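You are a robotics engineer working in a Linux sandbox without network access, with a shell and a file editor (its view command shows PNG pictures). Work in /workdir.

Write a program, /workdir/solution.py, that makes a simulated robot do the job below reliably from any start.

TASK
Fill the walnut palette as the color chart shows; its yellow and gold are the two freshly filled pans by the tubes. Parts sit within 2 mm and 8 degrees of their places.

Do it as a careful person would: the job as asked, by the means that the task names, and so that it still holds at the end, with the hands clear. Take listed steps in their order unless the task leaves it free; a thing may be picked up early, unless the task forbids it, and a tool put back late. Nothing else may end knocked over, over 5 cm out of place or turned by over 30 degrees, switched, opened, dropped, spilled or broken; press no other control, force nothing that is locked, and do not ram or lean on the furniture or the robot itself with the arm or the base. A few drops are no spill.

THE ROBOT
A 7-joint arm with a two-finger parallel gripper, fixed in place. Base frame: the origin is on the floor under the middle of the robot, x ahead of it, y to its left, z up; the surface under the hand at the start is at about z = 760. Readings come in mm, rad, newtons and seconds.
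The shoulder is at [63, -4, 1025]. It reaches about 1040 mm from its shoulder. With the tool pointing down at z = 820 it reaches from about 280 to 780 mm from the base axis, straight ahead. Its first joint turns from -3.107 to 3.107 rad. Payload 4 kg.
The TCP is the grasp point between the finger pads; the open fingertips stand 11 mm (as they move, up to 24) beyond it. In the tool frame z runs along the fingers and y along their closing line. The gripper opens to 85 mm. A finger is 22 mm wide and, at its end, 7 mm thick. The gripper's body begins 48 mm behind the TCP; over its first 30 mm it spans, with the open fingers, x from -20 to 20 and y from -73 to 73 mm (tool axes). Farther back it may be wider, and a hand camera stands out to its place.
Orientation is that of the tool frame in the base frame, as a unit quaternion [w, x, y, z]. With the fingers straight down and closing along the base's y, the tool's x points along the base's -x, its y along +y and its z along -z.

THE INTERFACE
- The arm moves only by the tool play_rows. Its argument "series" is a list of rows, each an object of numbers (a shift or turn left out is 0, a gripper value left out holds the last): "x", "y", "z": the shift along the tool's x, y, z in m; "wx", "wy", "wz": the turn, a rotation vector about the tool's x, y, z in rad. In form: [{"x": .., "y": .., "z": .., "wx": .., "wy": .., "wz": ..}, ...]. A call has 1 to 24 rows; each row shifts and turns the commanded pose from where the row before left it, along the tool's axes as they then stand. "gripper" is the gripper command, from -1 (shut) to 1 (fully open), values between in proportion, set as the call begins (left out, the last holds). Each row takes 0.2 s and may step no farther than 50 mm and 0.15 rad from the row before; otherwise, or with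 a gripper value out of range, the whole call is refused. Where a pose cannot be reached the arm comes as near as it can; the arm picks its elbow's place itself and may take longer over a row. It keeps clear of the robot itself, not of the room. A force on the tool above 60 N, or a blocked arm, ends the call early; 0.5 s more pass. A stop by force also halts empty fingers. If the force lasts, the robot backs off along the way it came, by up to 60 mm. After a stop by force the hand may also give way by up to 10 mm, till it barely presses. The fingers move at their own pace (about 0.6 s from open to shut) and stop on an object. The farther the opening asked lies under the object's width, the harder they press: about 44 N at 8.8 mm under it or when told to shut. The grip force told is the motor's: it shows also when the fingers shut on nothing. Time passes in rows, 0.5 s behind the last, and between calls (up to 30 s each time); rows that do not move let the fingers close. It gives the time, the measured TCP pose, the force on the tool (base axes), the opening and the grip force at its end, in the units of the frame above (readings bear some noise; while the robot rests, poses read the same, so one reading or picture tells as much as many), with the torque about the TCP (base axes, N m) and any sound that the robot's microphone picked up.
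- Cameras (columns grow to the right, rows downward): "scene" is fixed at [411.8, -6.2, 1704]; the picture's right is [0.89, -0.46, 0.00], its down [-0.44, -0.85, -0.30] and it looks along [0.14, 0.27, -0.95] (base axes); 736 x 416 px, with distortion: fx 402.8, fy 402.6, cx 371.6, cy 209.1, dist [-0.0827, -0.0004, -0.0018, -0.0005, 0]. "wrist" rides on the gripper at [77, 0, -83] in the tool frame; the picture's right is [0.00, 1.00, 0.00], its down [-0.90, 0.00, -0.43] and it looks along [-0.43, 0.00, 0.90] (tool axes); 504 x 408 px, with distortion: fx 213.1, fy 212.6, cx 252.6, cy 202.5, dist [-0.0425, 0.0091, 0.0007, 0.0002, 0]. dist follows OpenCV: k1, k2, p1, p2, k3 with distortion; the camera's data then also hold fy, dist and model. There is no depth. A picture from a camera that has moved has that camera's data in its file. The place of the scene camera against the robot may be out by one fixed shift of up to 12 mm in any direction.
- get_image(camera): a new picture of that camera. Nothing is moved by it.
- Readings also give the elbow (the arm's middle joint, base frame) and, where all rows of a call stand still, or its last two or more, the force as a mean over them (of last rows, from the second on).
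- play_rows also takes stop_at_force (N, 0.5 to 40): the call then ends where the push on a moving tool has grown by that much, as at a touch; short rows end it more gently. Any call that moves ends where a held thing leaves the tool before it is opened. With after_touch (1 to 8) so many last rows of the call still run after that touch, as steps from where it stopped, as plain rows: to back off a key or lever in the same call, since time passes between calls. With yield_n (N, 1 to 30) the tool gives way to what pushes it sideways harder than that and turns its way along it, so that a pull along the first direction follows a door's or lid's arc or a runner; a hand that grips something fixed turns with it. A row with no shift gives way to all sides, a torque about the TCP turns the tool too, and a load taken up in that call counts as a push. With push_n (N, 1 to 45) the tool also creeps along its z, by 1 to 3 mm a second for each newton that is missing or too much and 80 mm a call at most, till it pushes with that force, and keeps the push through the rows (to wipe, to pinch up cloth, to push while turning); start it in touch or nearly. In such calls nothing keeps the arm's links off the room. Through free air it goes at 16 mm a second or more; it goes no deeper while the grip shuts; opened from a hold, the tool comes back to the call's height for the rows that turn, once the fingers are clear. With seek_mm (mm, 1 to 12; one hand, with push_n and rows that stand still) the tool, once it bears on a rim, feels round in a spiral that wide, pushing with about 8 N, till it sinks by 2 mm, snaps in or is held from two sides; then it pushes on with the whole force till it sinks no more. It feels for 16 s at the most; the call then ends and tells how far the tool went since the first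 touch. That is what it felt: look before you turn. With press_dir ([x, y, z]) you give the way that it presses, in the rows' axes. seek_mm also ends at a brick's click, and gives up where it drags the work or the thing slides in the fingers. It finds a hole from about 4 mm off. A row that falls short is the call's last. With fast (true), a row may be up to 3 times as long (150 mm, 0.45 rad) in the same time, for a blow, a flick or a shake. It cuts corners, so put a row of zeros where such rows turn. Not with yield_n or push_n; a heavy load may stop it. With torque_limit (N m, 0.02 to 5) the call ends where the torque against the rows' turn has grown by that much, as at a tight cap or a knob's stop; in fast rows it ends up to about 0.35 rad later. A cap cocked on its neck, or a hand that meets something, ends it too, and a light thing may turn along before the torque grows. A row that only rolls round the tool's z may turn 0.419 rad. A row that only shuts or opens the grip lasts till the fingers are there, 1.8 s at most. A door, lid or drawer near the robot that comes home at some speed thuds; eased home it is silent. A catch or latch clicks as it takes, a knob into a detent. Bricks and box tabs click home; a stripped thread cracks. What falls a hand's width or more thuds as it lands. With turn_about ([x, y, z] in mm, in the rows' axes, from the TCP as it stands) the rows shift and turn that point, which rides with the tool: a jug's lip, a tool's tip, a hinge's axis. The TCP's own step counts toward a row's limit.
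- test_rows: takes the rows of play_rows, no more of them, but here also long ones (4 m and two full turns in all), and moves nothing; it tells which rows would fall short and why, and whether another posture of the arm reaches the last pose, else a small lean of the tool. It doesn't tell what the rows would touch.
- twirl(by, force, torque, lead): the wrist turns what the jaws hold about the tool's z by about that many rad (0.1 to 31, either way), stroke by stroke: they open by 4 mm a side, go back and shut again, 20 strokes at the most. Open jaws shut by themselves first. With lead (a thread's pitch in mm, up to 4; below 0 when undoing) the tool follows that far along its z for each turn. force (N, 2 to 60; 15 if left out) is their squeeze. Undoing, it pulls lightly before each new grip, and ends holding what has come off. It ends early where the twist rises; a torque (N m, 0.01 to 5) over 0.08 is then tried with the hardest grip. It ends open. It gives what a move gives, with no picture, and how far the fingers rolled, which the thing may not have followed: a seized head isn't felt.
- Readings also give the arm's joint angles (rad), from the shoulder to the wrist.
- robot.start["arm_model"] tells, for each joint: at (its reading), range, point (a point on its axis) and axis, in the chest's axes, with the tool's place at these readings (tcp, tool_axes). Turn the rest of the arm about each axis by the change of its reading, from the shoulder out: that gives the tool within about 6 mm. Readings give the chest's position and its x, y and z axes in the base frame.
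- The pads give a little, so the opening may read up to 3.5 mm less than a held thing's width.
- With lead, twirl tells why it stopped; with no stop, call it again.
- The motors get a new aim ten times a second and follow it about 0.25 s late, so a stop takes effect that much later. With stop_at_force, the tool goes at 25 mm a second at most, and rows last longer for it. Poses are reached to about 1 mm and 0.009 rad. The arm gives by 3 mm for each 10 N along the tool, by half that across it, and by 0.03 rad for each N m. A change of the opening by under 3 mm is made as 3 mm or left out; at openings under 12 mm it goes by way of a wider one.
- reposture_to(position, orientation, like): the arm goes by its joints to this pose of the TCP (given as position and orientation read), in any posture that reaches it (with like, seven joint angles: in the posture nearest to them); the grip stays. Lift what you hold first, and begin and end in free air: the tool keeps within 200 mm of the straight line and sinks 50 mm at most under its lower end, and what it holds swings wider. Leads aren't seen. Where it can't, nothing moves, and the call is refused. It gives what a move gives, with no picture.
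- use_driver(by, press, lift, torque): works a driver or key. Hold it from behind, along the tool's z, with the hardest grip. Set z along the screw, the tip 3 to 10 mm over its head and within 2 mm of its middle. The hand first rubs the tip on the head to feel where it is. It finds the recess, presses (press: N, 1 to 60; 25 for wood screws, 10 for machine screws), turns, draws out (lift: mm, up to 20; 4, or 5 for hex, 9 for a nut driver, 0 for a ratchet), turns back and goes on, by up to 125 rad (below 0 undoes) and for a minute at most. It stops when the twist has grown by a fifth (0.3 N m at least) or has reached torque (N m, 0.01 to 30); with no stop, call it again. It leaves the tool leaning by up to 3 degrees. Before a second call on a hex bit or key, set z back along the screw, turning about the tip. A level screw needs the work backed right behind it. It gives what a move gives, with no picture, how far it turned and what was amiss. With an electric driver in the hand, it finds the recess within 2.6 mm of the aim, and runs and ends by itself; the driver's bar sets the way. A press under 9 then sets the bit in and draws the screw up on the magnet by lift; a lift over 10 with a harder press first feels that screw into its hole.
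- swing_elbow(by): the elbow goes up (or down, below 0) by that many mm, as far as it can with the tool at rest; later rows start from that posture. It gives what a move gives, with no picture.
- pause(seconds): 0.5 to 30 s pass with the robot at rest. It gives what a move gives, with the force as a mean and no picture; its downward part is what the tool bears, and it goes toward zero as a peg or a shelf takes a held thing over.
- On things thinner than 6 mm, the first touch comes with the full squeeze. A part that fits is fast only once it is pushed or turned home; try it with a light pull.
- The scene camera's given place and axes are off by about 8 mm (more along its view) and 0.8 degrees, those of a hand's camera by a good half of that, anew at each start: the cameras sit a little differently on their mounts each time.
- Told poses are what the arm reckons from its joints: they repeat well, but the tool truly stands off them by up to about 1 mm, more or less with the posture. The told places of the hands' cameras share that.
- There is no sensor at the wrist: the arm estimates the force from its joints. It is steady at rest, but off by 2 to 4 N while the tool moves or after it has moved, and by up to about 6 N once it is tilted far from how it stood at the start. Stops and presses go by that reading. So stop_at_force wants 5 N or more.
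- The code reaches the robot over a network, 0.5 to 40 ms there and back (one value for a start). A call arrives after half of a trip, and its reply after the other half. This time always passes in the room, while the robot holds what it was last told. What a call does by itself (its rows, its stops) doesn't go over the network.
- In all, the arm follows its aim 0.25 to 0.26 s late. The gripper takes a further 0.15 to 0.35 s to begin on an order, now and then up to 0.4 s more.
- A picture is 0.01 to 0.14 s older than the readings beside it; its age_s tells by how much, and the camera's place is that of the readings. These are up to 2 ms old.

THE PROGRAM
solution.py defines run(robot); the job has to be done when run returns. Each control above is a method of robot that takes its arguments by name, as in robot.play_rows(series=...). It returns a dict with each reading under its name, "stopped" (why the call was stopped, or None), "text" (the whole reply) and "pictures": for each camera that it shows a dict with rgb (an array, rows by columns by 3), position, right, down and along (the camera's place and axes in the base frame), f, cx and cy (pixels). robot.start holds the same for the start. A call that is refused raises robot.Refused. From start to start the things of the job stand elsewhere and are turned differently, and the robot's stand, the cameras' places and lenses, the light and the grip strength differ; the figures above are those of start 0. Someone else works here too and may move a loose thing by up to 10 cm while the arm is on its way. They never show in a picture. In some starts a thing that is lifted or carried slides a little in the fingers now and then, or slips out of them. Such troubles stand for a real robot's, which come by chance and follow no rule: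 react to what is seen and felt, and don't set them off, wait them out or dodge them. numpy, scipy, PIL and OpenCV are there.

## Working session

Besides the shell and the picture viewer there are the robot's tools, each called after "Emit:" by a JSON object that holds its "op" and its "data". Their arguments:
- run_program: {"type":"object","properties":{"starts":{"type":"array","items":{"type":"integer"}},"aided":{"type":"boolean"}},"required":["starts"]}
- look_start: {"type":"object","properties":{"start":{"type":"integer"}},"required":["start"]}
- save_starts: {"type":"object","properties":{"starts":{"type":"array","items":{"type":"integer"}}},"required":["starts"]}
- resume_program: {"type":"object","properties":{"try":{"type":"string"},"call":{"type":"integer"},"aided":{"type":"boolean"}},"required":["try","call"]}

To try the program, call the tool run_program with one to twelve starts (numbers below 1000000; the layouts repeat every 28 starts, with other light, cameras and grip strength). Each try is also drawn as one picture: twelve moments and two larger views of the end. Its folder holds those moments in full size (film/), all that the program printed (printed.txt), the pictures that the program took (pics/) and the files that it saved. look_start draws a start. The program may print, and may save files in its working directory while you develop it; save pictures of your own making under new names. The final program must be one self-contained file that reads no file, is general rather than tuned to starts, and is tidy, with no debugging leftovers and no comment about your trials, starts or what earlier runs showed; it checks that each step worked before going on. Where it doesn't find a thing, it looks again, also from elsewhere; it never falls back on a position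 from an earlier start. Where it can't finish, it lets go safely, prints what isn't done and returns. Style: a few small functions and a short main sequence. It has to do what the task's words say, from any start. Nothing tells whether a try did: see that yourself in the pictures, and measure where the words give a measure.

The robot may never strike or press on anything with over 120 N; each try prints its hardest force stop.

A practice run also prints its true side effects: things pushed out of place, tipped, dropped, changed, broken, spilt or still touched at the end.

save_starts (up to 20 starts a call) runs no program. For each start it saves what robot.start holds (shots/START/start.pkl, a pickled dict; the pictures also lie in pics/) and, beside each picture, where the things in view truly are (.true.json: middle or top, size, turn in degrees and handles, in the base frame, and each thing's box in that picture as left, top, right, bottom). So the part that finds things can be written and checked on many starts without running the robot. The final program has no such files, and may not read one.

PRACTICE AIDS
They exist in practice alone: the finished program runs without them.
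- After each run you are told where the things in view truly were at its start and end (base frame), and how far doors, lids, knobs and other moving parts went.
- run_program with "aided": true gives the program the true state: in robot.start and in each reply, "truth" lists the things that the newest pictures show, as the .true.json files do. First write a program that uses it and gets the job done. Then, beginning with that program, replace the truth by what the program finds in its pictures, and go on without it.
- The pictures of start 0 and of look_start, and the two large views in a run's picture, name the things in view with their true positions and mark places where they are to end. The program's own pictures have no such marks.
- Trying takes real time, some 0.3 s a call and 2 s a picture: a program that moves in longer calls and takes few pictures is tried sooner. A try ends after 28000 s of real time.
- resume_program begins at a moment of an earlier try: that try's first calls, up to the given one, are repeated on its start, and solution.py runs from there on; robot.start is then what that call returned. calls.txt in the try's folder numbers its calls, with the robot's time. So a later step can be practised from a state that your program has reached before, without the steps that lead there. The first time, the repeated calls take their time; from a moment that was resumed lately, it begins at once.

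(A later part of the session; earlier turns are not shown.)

View /workdir/runs/002_start1/pics/000_scene.png

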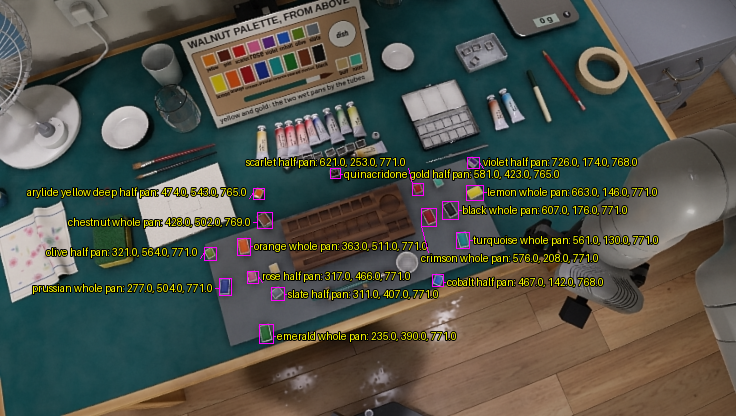

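```bash
cd /workdir; python3 -c "
import json,collections
C=collections.Counter()
for i in range(28):
    for c in ['scene','wrist']:
        d=json.load(open(f'shots/{i}/pics/000_{c}.true.json'))
        for t in d['things']:
            C[t['name']]+=1
            if t['tilt']>0 and c=='scene': print(i,t)
        if set(d)!={'time_s','things'}: print(d.keys())
print(C)
for i in range(28):
    d=json.load(open(f'shots/{i}/pics/000_scene.true.json'))
    print(i,len(d['things']),[(t['name'][:4],t['centre']) for t in d['things'] if t['centre'][2]!=771])
"
```

```text
0 {'name': 'scarlet half pan', 'centre': [700.0, 229.0, 769.0], 'size': [19.0, 16.0, 10.0], 'yaw': -119.0, 'tilt': 24, 'foot_top_z': [760.0, 778.0], 'box': [428, 194, 435, 203]}
1 {'name': 'violet half pan', 'centre': [726.0, 174.0, 768.0], 'size': [19.0, 16.0, 10.0], 'yaw': 76.0, 'tilt': 24, 'foot_top_z': [760.0, 776.0], 'box': [467, 157, 479, 168]}
1 {'name': 'cobalt half pan', 'centre': [467.0, 142.0, 768.0], 'size': [19.0, 16.0, 10.0], 'yaw': -177.0, 'tilt': 17, 'foot_top_z': [760.0, 777.0], 'box': [432, 274, 443, 286]}
1 {'name': 'chestnut whole pan', 'centre': [428.0, 502.0, 769.0], 'size': [30.0, 19.0, 10.0], 'yaw': -117.0, 'tilt': 16, 'foot_top_z': [760.0, 779.0], 'box': [257, 212, 272, 228]}
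2 {'name': 'scarlet half pan', 'centre': [686.0, 107.0, 768.0], 'size': [19.0, 16.0, 10.0], 'yaw': -58.0, 'tilt': 25, 'foot_top_z': [760.0, 776.0], 'box': [388, 154, 399, 164]}
2 {'name': 'prussian whole pan', 'centre': [310.0, 357.0, 770.0], 'size': [30.0, 19.0, 10.0], 'yaw': 32.0, 'tilt': 27, 'foot_top_z': [760.0, 780.0], 'box': [302, 343, 320, 362]}
3 {'name': 'violet half pan', 'centre': [618.0, 143.0, 769.0], 'size': [19.0, 16.0, 10.0], 'yaw': -48.0, 'tilt': 28, 'foot_top_z': [760.0, 778.0], 'box': [420, 110, 432, 121]}
3 {'name': 'slate half pan', 'centre': [215.0, 333.0, 769.0], 'size': [19.0, 16.0, 10.0], 'yaw': 52.0, 'tilt': 35, 'foot_top_z': [759.0, 780.0], 'box': [329, 305, 341, 317]}
3 {'name': 'prussian whole pan', 'centre': [167.0, 501.0, 769.0], 'size': [30.0, 19.0, 10.0], 'yaw': 12.0, 'tilt': 18, 'foot_top_z': [760.0, 779.0], 'box': [242, 327, 256, 345]}
4 {'name': 'violet half pan', 'centre': [803.0, 196.0, 769.0], 'size': [19.0, 16.0, 10.0], 'yaw': 48.0, 'tilt': 29, 'foot_top_z': [760.0, 778.0], 'box': [343, 104, 355, 114]}
4 {'name': 'orange whole pan', 'centre': [515.0, 489.0, 769.0], 'size': [30.0, 19.0, 10.0], 'yaw': 166.0, 'tilt': 15, 'foot_top_z': [760.0, 778.0], 'box': [254, 276, 265, 292]}
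4 {'name': 'prussian whole pan', 'centre': [370.0, 486.0, 771.0], 'size': [30.0, 19.0, 10.0], 'yaw': -51.0, 'tilt': 23, 'foot_top_z': [760.0, 781.0], 'box': [276, 343, 292, 361]}
5 {'name': 'prussian whole pan', 'centre': [370.0, 421.0, 769.0], 'size': [30.0, 19.0, 10.0], 'yaw': 66.0, 'tilt': 19, 'foot_top_z': [760.0, 779.0], 'box': [260, 186, 271, 201]}
6 {'name': 'olive half pan', 'centre': [483.0, 236.0, 769.0], 'size': [19.0, 16.0, 10.0], 'yaw': 143.0, 'tilt': 22, 'foot_top_z': [760.0, 778.0], 'box': [280, 178, 290, 187]}
6 {'name': 'orange whole pan', 'centre': [511.0, 174.0, 769.0], 'size': [30.0, 19.0, 10.0], 'yaw': 24.0, 'tilt': 13, 'foot_top_z': [760.0, 778.0], 'box': [307, 184, 321, 195]}
6 {'name': 'prussian whole pan', 'centre': [436.0, 239.0, 769.0], 'size': [30.0, 19.0, 10.0], 'yaw': 38.0, 'tilt': 15, 'foot_top_z': [760.0, 778.0], 'box': [260, 185, 273, 196]}
7 {'name': 'scarlet half pan', 'centre': [506.0, -360.0, 769.0], 'size': [19.0, 16.0, 10.0], 'yaw': -66.0, 'tilt': 27, 'foot_top_z': [760.0, 779.0], 'box': [336, 151, 344, 161]}
7 {'name': 'violet half pan', 'centre': [503.0, -487.0, 770.0], 'size': [19.0, 16.0, 10.0], 'yaw': 142.0, 'tilt': 42, 'foot_top_z': [759.0, 780.0], 'box': [354, 108, 363, 116]}
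7 {'name': 'olive half pan', 'centre': [499.0, 88.0, 768.0], 'size': [19.0, 16.0, 10.0], 'yaw': -178.0, 'tilt': 27, 'foot_top_z': [760.0, 776.0], 'box': [268, 327, 279, 337]}
7 {'name': 'prussian whole pan', 'centre': [376.0, 89.0, 769.0], 'size': [30.0, 19.0, 10.0], 'yaw': 59.0, 'tilt': 14, 'foot_top_z': [760.0, 778.0], 'box': [315, 345, 331, 360]}
8 {'name': 'cobalt half pan', 'centre': [502.0, 108.0, 768.0], 'size': [19.0, 16.0, 10.0], 'yaw': 157.0, 'tilt': 20, 'foot_top_z': [760.0, 776.0], 'box': [318, 262, 331, 274]}
8 {'name': 'lemon whole pan', 'centre': [684.0, 66.0, 769.0], 'size': [30.0, 19.0, 10.0], 'yaw': -121.0, 'tilt': 19, 'foot_top_z': [760.0, 778.0], 'box': [390, 312, 407, 329]}
9 {'name': 'olive half pan', 'centre': [272.0, 522.0, 768.0], 'size': [19.0, 16.0, 10.0], 'yaw': -33.0, 'tilt': 25, 'foot_top_z': [760.0, 775.0], 'box': [220, 276, 233, 288]}
10 {'name': 'scarlet half pan', 'centre': [504.0, -278.0, 770.0], 'size': [19.0, 16.0, 10.0], 'yaw': -113.0, 'tilt': 32, 'foot_top_z': [759.0, 780.0], 'box': [438, 267, 451, 277]}
10 {'name': 'emerald whole pan', 'centre': [287.0, 82.0, 770.0], 'size': [30.0, 19.0, 10.0], 'yaw': 82.0, 'tilt': 28, 'foot_top_z': [760.0, 780.0], 'box': [221, 229, 236, 245]}
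11 {'name': 'orange whole pan', 'centre': [356.0, 434.0, 769.0], 'size': [30.0, 19.0, 10.0], 'yaw': 57.0, 'tilt': 16, 'foot_top_z': [760.0, 778.0], 'box': [365, 117, 381, 129]}
12 {'name': 'cobalt half pan', 'centre': [584.0, 35.0, 770.0], 'size': [19.0, 16.0, 10.0], 'yaw': -174.0, 'tilt': 29, 'foot_top_z': [759.0, 780.0], 'box': [461, 251, 472, 261]}
13 {'name': 'cobalt half pan', 'centre': [467.0, 1.0, 768.0], 'size': [19.0, 16.0, 10.0], 'yaw': 144.0, 'tilt': 25, 'foot_top_z': [760.0, 775.0], 'box': [483, 234, 496, 245]}
14 {'name': 'violet half pan', 'centre': [669.0, 261.0, 768.0], 'size': [19.0, 16.0, 10.0], 'yaw': 141.0, 'tilt': 29, 'foot_top_z': [760.0, 777.0], 'box': [374, 108, 385, 118]}
14 {'name': 'orange whole pan', 'centre': [372.0, 564.0, 769.0], 'size': [30.0, 19.0, 10.0], 'yaw': -93.0, 'tilt': 13, 'foot_top_z': [760.0, 777.0], 'box': [245, 257, 260, 268]}
14 {'name': 'prussian whole pan', 'centre': [198.0, 536.0, 769.0], 'size': [30.0, 19.0, 10.0], 'yaw': -151.0, 'tilt': 25, 'foot_top_z': [760.0, 778.0], 'box': [265, 337, 282, 355]}
15 {'name': 'violet half pan', 'centre': [455.0, -434.0, 769.0], 'size': [19.0, 16.0, 10.0], 'yaw': -85.0, 'tilt': 35, 'foot_top_z': [759.0, 779.0], 'box': [434, 165, 442, 171]}
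15 {'name': 'lemon whole pan', 'centre': [368.0, -437.0, 769.0], 'size': [30.0, 19.0, 10.0], 'yaw': 22.0, 'tilt': 18, 'foot_top_z': [760.0, 778.0], 'box': [468, 173, 482, 181]}
15 {'name': 'chestnut whole pan', 'centre': [506.0, 11.0, 770.0], 'size': [30.0, 19.0, 10.0], 'yaw': 161.0, 'tilt': 17, 'foot_top_z': [760.0, 779.0], 'box': [312, 281, 332, 296]}
16 {'name': 'violet half pan', 'centre': [509.0, -415.0, 771.0], 'size': [19.0, 16.0, 10.0], 'yaw': -142.0, 'tilt': 1, 'foot_top_z': [766.0, 776.0], 'box': [405, 131, 416, 142]}
16 {'name': 'cobalt half pan', 'centre': [287.0, -335.0, 770.0], 'size': [19.0, 16.0, 10.0], 'yaw': 107.0, 'tilt': 44, 'foot_top_z': [759.0, 781.0], 'box': [437, 239, 449, 251]}
17 {'name': 'lemon whole pan', 'centre': [718.0, 26.0, 769.0], 'size': [30.0, 19.0, 10.0], 'yaw': -85.0, 'tilt': 14, 'foot_top_z': [760.0, 778.0], 'box': [450, 349, 466, 370]}
17 {'name': 'emerald whole pan', 'centre': [277.0, 273.0, 770.0], 'size': [30.0, 19.0, 10.0], 'yaw': 43.0, 'tilt': 23, 'foot_top_z': [760.0, 781.0], 'box': [289, 172, 305, 187]}
18 {'name': 'cobalt half pan', 'centre': [281.0, -378.0, 768.0], 'size': [19.0, 16.0, 10.0], 'yaw': -70.0, 'tilt': 29, 'foot_top_z': [760.0, 776.0], 'box': [480, 202, 489, 213]}
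18 {'name': 'slate half pan', 'centre': [285.0, -28.0, 769.0], 'size': [19.0, 16.0, 10.0], 'yaw': -179.0, 'tilt': 28, 'foot_top_z': [760.0, 777.0], 'box': [385, 338, 398, 350]}
18 {'name': 'prussian whole pan', 'centre': [442.0, 90.0, 769.0], 'size': [30.0, 19.0, 10.0], 'yaw': -31.0, 'tilt': 15, 'foot_top_z': [760.0, 777.0], 'box': [281, 337, 297, 355]}
19 {'name': 'violet half pan', 'centre': [472.0, -390.0, 768.0], 'size': [19.0, 16.0, 10.0], 'yaw': 104.0, 'tilt': 18, 'foot_top_z': [760.0, 777.0], 'box': [410, 168, 419, 177]}
19 {'name': 'turquoise whole pan', 'centre': [280.0, -331.0, 769.0], 'size': [30.0, 19.0, 10.0], 'yaw': -138.0, 'tilt': 13, 'foot_top_z': [760.0, 777.0], 'box': [463, 218, 479, 229]}
20 {'name': 'violet half pan', 'centre': [761.0, 139.0, 768.0], 'size': [19.0, 16.0, 10.0], 'yaw': -11.0, 'tilt': 17, 'foot_top_z': [760.0, 777.0], 'box': [408, 125, 417, 136]}
20 {'name': 'olive half pan', 'centre': [336.0, 526.0, 770.0], 'size': [19.0, 16.0, 10.0], 'yaw': 8.0, 'tilt': 27, 'foot_top_z': [759.0, 780.0], 'box': [214, 302, 223, 313]}
21 {'name': 'violet half pan', 'centre': [758.0, 2.0, 769.0], 'size': [19.0, 16.0, 10.0], 'yaw': 159.0, 'tilt': 25, 'foot_top_z': [760.0, 779.0], 'box': [422, 124, 433, 136]}
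21 {'name': 'slate half pan', 'centre': [305.0, 165.0, 768.0], 'size': [19.0, 16.0, 10.0], 'yaw': -146.0, 'tilt': 24, 'foot_top_z': [760.0, 777.0], 'box': [310, 332, 322, 346]}
22 {'name': 'olive half pan', 'centre': [504.0, 176.0, 770.0], 'size': [19.0, 16.0, 10.0], 'yaw': -4.0, 'tilt': 39, 'foot_top_z': [759.0, 780.0], 'box': [254, 292, 266, 305]}
22 {'name': 'emerald whole pan', 'centre': [281.0, 124.0, 769.0], 'size': [30.0, 19.0, 10.0], 'yaw': 119.0, 'tilt': 15, 'foot_top_z': [760.0, 777.0], 'box': [360, 348, 373, 367]}
23 {'name': 'olive half pan', 'centre': [315.0, 468.0, 770.0], 'size': [19.0, 16.0, 10.0], 'yaw': -72.0, 'tilt': 34, 'foot_top_z': [759.0, 781.0], 'box': [228, 302, 240, 313]}
23 {'name': 'slate half pan', 'centre': [233.0, 234.0, 768.0], 'size': [19.0, 16.0, 10.0], 'yaw': -76.0, 'tilt': 28, 'foot_top_z': [760.0, 776.0], 'box': [349, 331, 360, 343]}
24 {'name': 'lemon whole pan', 'centre': [698.0, 3.0, 769.0], 'size': [30.0, 19.0, 10.0], 'yaw': -11.0, 'tilt': 13, 'foot_top_z': [760.0, 777.0], 'box': [450, 129, 462, 145]}
25 {'name': 'violet half pan', 'centre': [651.0, 34.0, 769.0], 'size': [19.0, 16.0, 10.0], 'yaw': -120.0, 'tilt': 33, 'foot_top_z': [760.0, 778.0], 'box': [434, 142, 446, 154]}
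26 {'name': 'olive half pan', 'centre': [247.0, 578.0, 770.0], 'size': [19.0, 16.0, 10.0], 'yaw': 20.0, 'tilt': 29, 'foot_top_z': [759.0, 780.0], 'box': [299, 341, 311, 353]}
26 {'name': 'lemon whole pan', 'centre': [606.0, 130.0, 769.0], 'size': [30.0, 19.0, 10.0], 'yaw': 147.0, 'tilt': 17, 'foot_top_z': [760.0, 779.0]}
26 {'name': 'prussian whole pan', 'centre': [188.0, 523.0, 769.0], 'size': [30.0, 19.0, 10.0], 'yaw': -11.0, 'tilt': 16, 'foot_top_z': [760.0, 779.0], 'box': [335, 350, 348, 367]}
27 {'name': 'slate half pan', 'centre': [146.0, 321.0, 768.0], 'size': [19.0, 16.0, 10.0], 'yaw': -68.0, 'tilt': 27, 'foot_top_z': [760.0, 776.0], 'box': [333, 350, 344, 361]}
27 {'name': 'orange whole pan', 'centre': [274.0, 512.0, 769.0], 'size': [30.0, 19.0, 10.0], 'yaw': 138.0, 'tilt': 39, 'foot_top_z': [759.0, 779.0], 'box': [255, 253, 272, 269]}
Counter({'arylide yellow deep half pan': 56, 'quinacridone gold half pan': 56, 'scarlet half pan': 56, 'rose half pan': 56, 'violet half pan': 56, 'cobalt half pan': 56, 'olive half pan': 56, 'slate half pan': 56, 'lemon whole pan': 56, 'orange whole pan': 56, 'crimson whole pan': 56, 'prussian whole pan': 56, 'turquoise whole pan': 56, 'emerald whole pan': 56, 'chestnut whole pan': 56, 'black whole pan': 56})
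0 16 [('aryl', [545.0, 505.0, 765.0]), ('quin', [515.0, 466.0, 765.0]), ('scar', [700.0, 229.0, 769.0])]
1 16 [('aryl', [474.0, 543.0, 765.0]), ('quin', [581.0, 423.0, 765.0]), ('viol', [726.0, 174.0, 768.0]), ('coba', [467.0, 142.0, 768.0]), ('ches', [428.0, 502.0, 769.0])]
2 16 [('aryl', [486.0, 370.0, 765.0]), ('quin', [592.0, 324.0, 765.0]), ('scar', [686.0, 107.0, 768.0]), ('prus', [310.0, 357.0, 770.0])]
3 16 [('aryl', [452.0, 498.0, 765.0]), ('quin', [501.0, 424.0, 765.0]), ('viol', [618.0, 143.0, 769.0]), ('slat', [215.0, 333.0, 769.0]), ('prus', [167.0, 501.0, 769.0])]
4 16 [('aryl', [571.0, 478.0, 765.0]), ('quin', [659.0, 406.0, 765.0]), ('viol', [803.0, 196.0, 769.0]), ('oran', [515.0, 489.0, 769.0])]
5 16 [('aryl', [589.0, 452.0, 765.0]), ('quin', [573.0, 397.0, 765.0]), ('prus', [370.0, 421.0, 769.0])]
6 16 [('aryl', [596.0, 66.0, 765.0]), ('quin', [598.0, 10.0, 765.0]), ('oliv', [483.0, 236.0, 769.0]), ('oran', [511.0, 174.0, 769.0]), ('prus', [436.0, 239.0, 769.0])]
7 16 [('aryl', [576.0, -66.0, 765.0]), ('quin', [533.0, -145.0, 765.0]), ('scar', [506.0, -360.0, 769.0]), ('viol', [503.0, -487.0, 770.0]), ('oliv', [499.0, 88.0, 768.0]), ('prus', [376.0, 89.0, 769.0])]
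8 16 [('aryl', [583.0, 405.0, 765.0]), ('quin', [548.0, 476.0, 765.0]), ('coba', [502.0, 108.0, 768.0]), ('lemo', [684.0, 66.0, 769.0])]
9 16 [('aryl', [455.0, 385.0, 765.0]), ('quin', [354.0, 504.0, 765.0]), ('oliv', [272.0, 522.0, 768.0])]
10 16 [('aryl', [586.0, 24.0, 765.0]), ('quin', [570.0, -17.0, 765.0]), ('scar', [504.0, -278.0, 770.0]), ('emer', [287.0, 82.0, 770.0])]
11 16 [('aryl', [453.0, 373.0, 765.0]), ('quin', [524.0, 306.0, 765.0]), ('oran', [356.0, 434.0, 769.0])]
12 16 [('aryl', [564.0, 417.0, 765.0]), ('quin', [628.0, 430.0, 765.0]), ('coba', [584.0, 35.0, 770.0])]
13 16 [('aryl', [512.0, 418.0, 765.0]), ('quin', [535.0, 324.0, 765.0]), ('viol', [712.0, 19.0, 765.0]), ('coba', [467.0, 1.0, 768.0])]
14 16 [('aryl', [415.0, 596.0, 765.0]), ('quin', [522.0, 536.0, 765.0]), ('viol', [669.0, 261.0, 768.0]), ('oran', [372.0, 564.0, 769.0]), ('prus', [198.0, 536.0, 769.0])]
15 16 [('aryl', [564.0, -39.0, 765.0]), ('quin', [598.0, -90.0, 765.0]), ('viol', [455.0, -434.0, 769.0]), ('lemo', [368.0, -437.0, 769.0]), ('ches', [506.0, 11.0, 770.0])]
16 16 [('aryl', [541.0, -162.0, 765.0]), ('quin', [560.0, -11.0, 765.0]), ('coba', [287.0, -335.0, 770.0])]
17 16 [('aryl', [517.0, 408.0, 765.0]), ('quin', [533.0, 367.0, 765.0]), ('lemo', [718.0, 26.0, 769.0]), ('emer', [277.0, 273.0, 770.0])]
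18 16 [('aryl', [552.0, -59.0, 765.0]), ('quin', [598.0, -140.0, 765.0]), ('coba', [281.0, -378.0, 768.0]), ('slat', [285.0, -28.0, 769.0]), ('prus', [442.0, 90.0, 769.0])]
19 16 [('aryl', [551.0, -50.0, 765.0]), ('quin', [552.0, 43.0, 765.0]), ('scar', [510.0, -247.0, 765.0]), ('viol', [472.0, -390.0, 768.0]), ('turq', [280.0, -331.0, 769.0])]
20 16 [('aryl', [522.0, 447.0, 765.0]), ('quin', [588.0, 404.0, 765.0]), ('viol', [761.0, 139.0, 768.0]), ('oliv', [336.0, 526.0, 770.0])]
21 16 [('aryl', [492.0, 338.0, 765.0]), ('quin', [540.0, 310.0, 765.0]), ('viol', [758.0, 2.0, 769.0]), ('slat', [305.0, 165.0, 768.0])]
22 16 [('aryl', [542.0, 17.0, 765.0]), ('quin', [562.0, -94.0, 765.0]), ('oliv', [504.0, 176.0, 770.0]), ('emer', [281.0, 124.0, 769.0])]
23 16 [('aryl', [518.0, 342.0, 765.0]), ('quin', [522.0, 395.0, 765.0]), ('oliv', [315.0, 468.0, 770.0]), ('slat', [233.0, 234.0, 768.0])]
24 16 [('aryl', [547.0, 430.0, 765.0]), ('quin', [586.0, 398.0, 765.0]), ('lemo', [698.0, 3.0, 769.0])]
25 16 [('aryl', [538.0, 301.0, 765.0]), ('quin', [477.0, 401.0, 765.0]), ('viol', [651.0, 34.0, 769.0])]
26 16 [('aryl', [477.0, 427.0, 765.0]), ('quin', [425.0, 477.0, 765.0]), ('oliv', [247.0, 578.0, 770.0]), ('lemo', [606.0, 130.0, 769.0]), ('prus', [188.0, 523.0, 769.0])]
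27 16 [('aryl', [451.0, 391.0, 765.0]), ('quin', [451.0, 465.0, 765.0]), ('slat', [146.0, 321.0, 768.0]), ('oran', [274.0, 512.0, 769.0])]
```

```bash
mkdir -p /workdir/dev; cd /workdir; cat > dev/cam.py <<'EOF'
import numpy as np, cv2, pickle, json
from scipy.spatial.transform import Rotation as Rot
def K(p): return np.array([[p['f'],0,p['cx']],[0,p['fy'],p['cy']],[0,0,1.]])
def Rc(p): return np.array([p['right'],p['down'],p['along']],float).T
def rays(p,uv):
    n=cv2.undistortPoints(np.asarray(uv,float).reshape(-1,1,2),K(p),np.array(p['dist'],float)).reshape(-1,2)
    return np.c_[n,np.ones(len(n))]@Rc(p).T
def hit(p,uv,z):
    d=rays(p,uv);o=np.array(p['position'],float)
    return o+d*((z-o[2])/d[:,2])[:,None]
def proj(p,X):
    X=np.asarray(X,float);c=(X-np.array(p['position']))@Rc(p)
    x=c[...,0]/c[...,2];y=c[...,1]/c[...,2];r=x*x+y*y
    k1,k2,p1,p2,k3=p['dist'];g=1+k1*r+k2*r*r+k3*r**3
    return np.stack([p['f']*(x*g+2*p1*x*y+p2*(r+2*x*x))+p['cx'],p['fy']*(y*g+p1*(r+2*y*y)+2*p2*x*y)+p['cy']],-1)
def ortho(p,c,yaw,z,w,h,res):
    u=(np.arange(int(w/res))+.5)*res-w/2;v=h/2-(np.arange(int(h/res))+.5)*res
    U,V=np.meshgrid(u,v);cs,sn=np.cos(yaw),np.sin(yaw)
    X=np.stack([c[0]+U*cs-V*sn,c[1]+U*sn+V*cs,np.full_like(U,z)],-1)
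    m=proj(p,X).astype(np.float32)
    return cv2.remap(p['rgb'],m[...,0],m[...,1],cv2.INTER_CUBIC)
def start(i): return pickle.load(open(f'/workdir/shots/{i}/start.pkl','rb'))
def save(n,im): cv2.imwrite(n,np.ascontiguousarray(im[...,::-1]))
EOF
cd dev; python3 -c "
from cam import *
s=start(0);p=s['pictures']['wrist']
X=hit(p,np.array([(683,317), (790,428), (558,627), (457,548)])/2.5,778);print(X,X.mean(0),np.linalg.norm(X-np.roll(X,1,0),axis=1)); d=X[2]-X[1];print(np.degrees(np.arctan2(d[1],d[0])))
X=hit(p,np.array([(370,465),(448,437),(603,266),(752,297),(480,661)])/2.5,778);print(X)
"
```

```text
[[392.38058786 360.44130681 778.        ]
 [466.64479491 438.54919419 778.        ]
 [640.18287999 265.0599774  778.        ]
 [563.46545782 190.70240923 778.        ]] [515.66843014 313.68822191 778.        ] [241.00067651 107.77761604 245.38536085 106.83918199]
-44.991931625926284
[[493.76135759 136.49270767 778.        ]
 [472.80034738 197.12878782 778.        ]
 [361.92200684 309.6559258  778.        ]
 [380.05682159 403.86417615 778.        ]
 [677.577128   194.24459081 778.        ]]
```

```bash
cd /workdir; cat > dev/mv.py <<'EOF'
import numpy as np, pickle, time
from scipy.spatial.transform import Rotation as Rot
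def rot_of(r):
    w,x,y,z=r['orientation'];return Rot.from_quat([x,y,z,w])
def down(yaw,pitch=0.):
    # tool x points along yaw
    R=Rot.from_matrix(np.array([[np.cos(yaw),np.sin(yaw),0],[np.sin(yaw),-np.cos(yaw),0],[0,0,-1.]]).T)
    return R*Rot.from_rotvec([0,pitch,0])
class A:
    def __init__(s,robot):
        s.r=robot;s.last=robot.start;s.p=np.array(s.last['position'],float);s.R=rot_of(s.last);s.log=[]
    def go(s,p,R=None,step=45.,**kw):
        R=s.R if R is None else R;p=np.array(p,float)
        rv=(s.R.inv()*R).as_rotvec()
        n=max(1,int(np.ceil(np.linalg.norm(p-s.p)/step)),int(np.ceil(np.linalg.norm(rv)/.14)))
        rows=[];Rk=s.R
        for k in range(n):
            d=Rk.inv().apply((p-s.p)/n)/1000
            rows.append(dict(x=d[0],y=d[1],z=d[2],wx=rv[0]/n,wy=rv[1]/n,wz=rv[2]/n));Rk=Rk*Rot.from_rotvec(rv/n)
        if 'gripper' in kw:
            g=kw.pop('gripper')
            for r in rows:r['gripper']=g
        rows=[{k:float(v) for k,v in r.items()} for r in rows]
        for k in range(0,n,24):
            s.last=s.r.play_rows(series=rows[k:k+24],**kw)
        s.p=p;s.R=R
        l=s.last
        print('go',np.round(p,1),'err',np.round(np.array(l['position'])-p,2),np.round(np.degrees((rot_of(l)*R.inv()).as_rotvec()),2),l['stopped'],l['wrist_force'],l['gripper_width'],l['t'],list(l['pictures']))
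        return l
    def pic(s,cam='wrist'):
        r=s.r.get_image(camera=cam)
        d={k:v for k,v in r.items() if k!='pictures'};d['pic']=dict(r['pictures'][cam]);d['last']={k:v for k,v in s.last.items() if k!='pictures'}
        s.log.append(d);return r
    def dump(s): pickle.dump(s.log,open('log.pkl','wb'))
EOF
cat dev/mv.py > solution.py; cat >> solution.py <<'EOF'
def run(robot):
    a=A(robot)
    c=np.array([515.7,313.7,0]);th=np.radians(-45);u=np.array([np.cos(th),np.sin(th),0]);v=np.array([-u[1],u[0],0]);Z=np.array([0,0,1.])
    yaw=th-np.pi/2
    t=time.time()
    r=a.go(c+Z*900+v*20,down(yaw));print(r['text']);print(time.time()-t)
    r=a.pic();print(r['text']);print(time.time()-t)
    a.go(c+Z*850+v*40,down(yaw));a.pic()
    for k in (-80,0,80):
        a.go(c+Z*815+v*50+u*k,down(yaw));a.pic()
    a.go(c+Z*815-v*40,down(yaw));a.pic()
    a.go(c+Z*815-v*130,down(yaw));a.pic()
    a.go(c+Z*815-v*100+u*110,down(yaw));a.pic()
    a.go(c+Z*815+v*130-u*110,down(yaw));a.pic()
    a.go(c+Z*900+v*150,down(yaw,-0.4));a.pic()
    a.go(c+Z*860,down(yaw));
    a.go(c+Z*830,down(yaw+np.pi/2));a.pic()
    for g in (0,-0.5,-0.6,-1):
        a.go(c+Z*830,down(yaw+np.pi/2),gripper=g);a.go(a.p);a.pic()
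    a.pic('scene')
    a.dump()
EOF
```

```text
(no output)
```

Emit:
{"op": "run_program", "data": {"starts": [0], "aided": true}}

```text
start 0: the program crashed; ended at 20 s after 24 calls; force stops 0; side effects: none; picture: runs/004_start0/film.png
truly, at the start (base frame, mm): arylide yellow deep half pan middle [545.0, 505.0, 765.0], turned 105.0 degrees; quinacridone gold half pan middle [515.0, 466.0, 765.0], turned 61.0 degrees; scarlet half pan middle [700.0, 229.0, 769.0], turned -119.0 degrees; rose half pan middle [335.0, 410.0, 771.0], turned 125.0 degrees; violet half pan middle [742.0, 139.0, 771.0], turned 20.0 degrees; cobalt half pan middle [583.0, 141.0, 771.0], turned 5.0 degrees; olive half pan middle [360.0, 530.0, 771.0], turned 64.0 degrees; slate half pan middle [348.0, 323.0, 771.0], turned 146.0 degrees; lemon whole pan middle [689.0, 84.0, 771.0], turned -77.0 degrees; orange whole pan middle [398.0, 476.0, 771.0], turned 42.0 degrees; crimson whole pan middle [611.0, 173.0, 771.0], turned 48.0 degrees; prussian whole pan middle [307.0, 474.0, 771.0], turned 38.0 degrees; turquoise whole pan middle [596.0, 94.0, 771.0], turned 37.0 degrees; emerald whole pan middle [303.0, 352.0, 771.0], turned -37.0 degrees; chestnut whole pan middle [430.0, 444.0, 771.0], turned 36.0 degrees; black whole pan middle [643.0, 141.0, 771.0], turned 54.0 degrees
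truly, at the end (base frame, mm): arylide yellow deep half pan middle [545.0, 505.0, 765.0], turned 105.0 degrees; quinacridone gold half pan middle [515.0, 466.0, 765.0], turned 61.0 degrees; scarlet half pan middle [700.0, 229.0, 769.0], turned -119.0 degrees; rose half pan middle [335.0, 410.0, 771.0], turned 125.0 degrees; violet half pan middle [742.0, 139.0, 771.0], turned 20.0 degrees; cobalt half pan middle [583.0, 141.0, 771.0], turned 5.0 degrees; olive half pan middle [360.0, 530.0, 771.0], turned 64.0 degrees; slate half pan middle [348.0, 323.0, 771.0], turned 146.0 degrees; lemon whole pan middle [689.0, 84.0, 771.0], turned -77.0 degrees; orange whole pan middle [398.0, 476.0, 771.0], turned 42.0 degrees; crimson whole pan middle [611.0, 173.0, 771.0], turned 48.0 degrees; prussian whole pan middle [307.0, 474.0, 771.0], turned 38.0 degrees; turquoise whole pan middle [596.0, 94.0, 771.0], turned 37.0 degrees; emerald whole pan middle [303.0, 352.0, 771.0], turned -37.0 degrees; chestnut whole pan middle [430.0, 444.0, 771.0], turned 36.0 degrees; black whole pan middle [643.0, 141.0, 771.0], turned 54.0 degrees
8 900. ] err [-0.24 -0.14  0.  ] [ 0.19 -0.17 -0.08] None [-0.1, -0.6, -0.2] 85.1 2.6 []
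t: 2.6
position: [529.6, 327.7, 900.0]
orientation: [0.002, -0.382, 0.924, 0.001]
wrist_force: [-0.1, -0.6, -0.2]
torque: [0.04, -0.07, -0.1]
gripper_width: 85.1
gripper_force: 0.1
joint angles: [0.354, 0.801, -0.51, 1.23, 0.386, 1.199, 3.056]
elbow: [343.0, 97.9, 1320.2]
joints allow a turn about the tool's z of: [6.283, -0.349]
chest position: [-0.0, -0.1, 1024.6]
chest axes: [[1.0, 0.0, 0.0], [0.0, 1.0, 0.0], [0.0, 0.0, 1.0]]
1.9403035640716553
taken
3.0480756759643555
go [544. 342. 850.] err [-0.58 -0.08 -0.2 ] [ 0.11  0.04 -0.08] None [-0.7, 0.6, -0.1] 85.1 4.3 []
go [494.5 405.6 815. ] err [ 0.61 -0.52 -1.  ] [-0.15  0.06 -0.23] None [-0.5, 0.2, -0.2] 85.1 5.3 []
go [551.1 349.1 815. ] err [ 0.24 -0.26 -0.3 ] [ 0.17  0.19 -0.08] None [1.1, -0.1, -2.5] 85.1 6.2 []
go [607.6 292.5 815. ] err [-0.12  0.11 -0.1 ] [ 0.12  0.3  -0.08] None [0.1, 0.7, 0.1] 85.1 7.2 []
go [487.4 285.4 815. ] err [-0.22 -0.52  0.  ] [ 0.    0.   -0.08] None [-1.8, 0.0, -0.1] 85.1 8.6 []
go [423.8 221.8 815. ] err [-0.38 -0.08 -0.3 ] [ 0.04 -0.11 -0.23] None [-1.4, 0.7, -0.6] 85.1 9.7 []
go [522.8 165.2 815. ] err [-0.17 -0.11  0.2 ] [ 0.11  0.04 -0.08] None [0.8, -0.4, 0.4] 85.1 11.6 []
go [529.8 483.4 815. ] err [-0.44 -0.11 -0.5 ] [-0.19  0.17 -0.23] None [0.8, -0.3, -1.2] 85.1 13.8 []
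go [621.8 419.8 900. ] err [-0.57 -0.17 -0.3 ] [-0.12  0.27 -0.01] None [0.8, 2.5, 1.2] 85.1 15.3 []
go [515.7 313.7 860. ] err [ 0.4  0.1 -0.8] [ 0.04 -0.11 -0.08] None [-1.0, -1.1, -1.4] 85.1 17.4 []
go [515.7 313.7 830. ] err [-0.1  0.  18.1] [-5.000e-02 -1.100e-01 -5.734e+01] None [0.2, -1.4, -1.5] 85.1 19.4 []
Traceback (most recent call last):
  File "solution.py", line 53, in run
    a.go(c+Z*830,down(yaw+np.pi/2),gripper=g);a.go(a.p);a.pic()
    ~~~~^^^^^^^^^^^^^^^^^^^^^^^^^^^^^^^^^^^^^
  File "solution.py", line 25, in go
    s.last=s.r.play_rows(series=rows[k:k+24],**kw)
           ~~~~~~~~~~~~~^^^^^^^^^^^^^^^^^^^^^^^^^^
Refused: a row must be an object with the names that the interface gives
```

```bash
cd /workdir; ls -R runs/004_start0; cat runs/004_start0/calls.txt | cut -c1-200 | head -30
```

```text
runs/004_start0:
calls.txt
film
film.png
pics
printed.txt
solution.py

runs/004_start0/film:
00_0s.png
01_0s.png
02_5s.png
03_5s.png
04_5s.png
05_12s.png
06_12s.png
07_17s.png
08_17s.png
09_17s.png
10_20s.png
11_20s.png

runs/004_start0/pics:
000_scene.json
000_scene.png
000_wrist.json
000_wrist.png
002_wrist.json
002_wrist.png
004_wrist.json
004_wrist.png
007_wrist.json
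007_wrist.png
009_wrist.json
009_wrist.png
011_wrist.json
011_wrist.png
013_wrist.json
013_wrist.png
015_wrist.json
015_wrist.png
018_wrist.json
018_wrist.png
020_wrist.json
020_wrist.png
022_wrist.json
022_wrist.png
026_wrist.json
026_wrist.png
1 2.6 s play_rows
2 2.6 s get_image
3 4.3 s play_rows
4 4.3 s get_image
5 5.3 s play_rows
6 5.3 s get_image
7 6.2 s play_rows
8 6.3 s get_image
9 7.2 s play_rows
10 7.2 s get_image
11 8.6 s play_rows
12 8.6 s get_image
13 9.7 s play_rows
14 9.7 s get_image
15 11.6 s play_rows
16 11.6 s get_image
17 13.8 s play_rows
18 13.8 s get_image
19 15.3 s play_rows
20 15.3 s get_image
21 17.4 s play_rows
22 19.4 s play_rows
23 19.5 s get_image
```

```bash
cd /workdir; cat runs/004_start0/pics/004_wrist.json; python3 -c "
import cv2,numpy as np,glob
f=sorted(glob.glob('runs/004_start0/pics/*wrist.png'))[1:]
ims=[cv2.resize(cv2.imread(x),None,fx=2,fy=2,interpolation=cv2.INTER_CUBIC) for x in f]
cv2.imwrite('/tmp/a.png',np.vstack([np.hstack(ims[1:3]),np.hstack(ims[3:5])]))
cv2.imwrite('/tmp/b.png',np.vstack([np.hstack(ims[6:8]),np.hstack(ims[8:10])]))
"
```

```text
{"position": [488.3, 287.7, 932.1], "right": [-0.7046, 0.7096, 0.0024], "down": [0.6416, 0.6358, 0.429], "along": [0.3028, 0.3038, -0.9033], "f": 213.1, "cx": 252.6, "cy": 202.5, "fy": 212.6, "dist": [-0.0425, 0.0091, 0.0007, 0.0002, 0], "model": "radial", "age_s": 0.05}
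```

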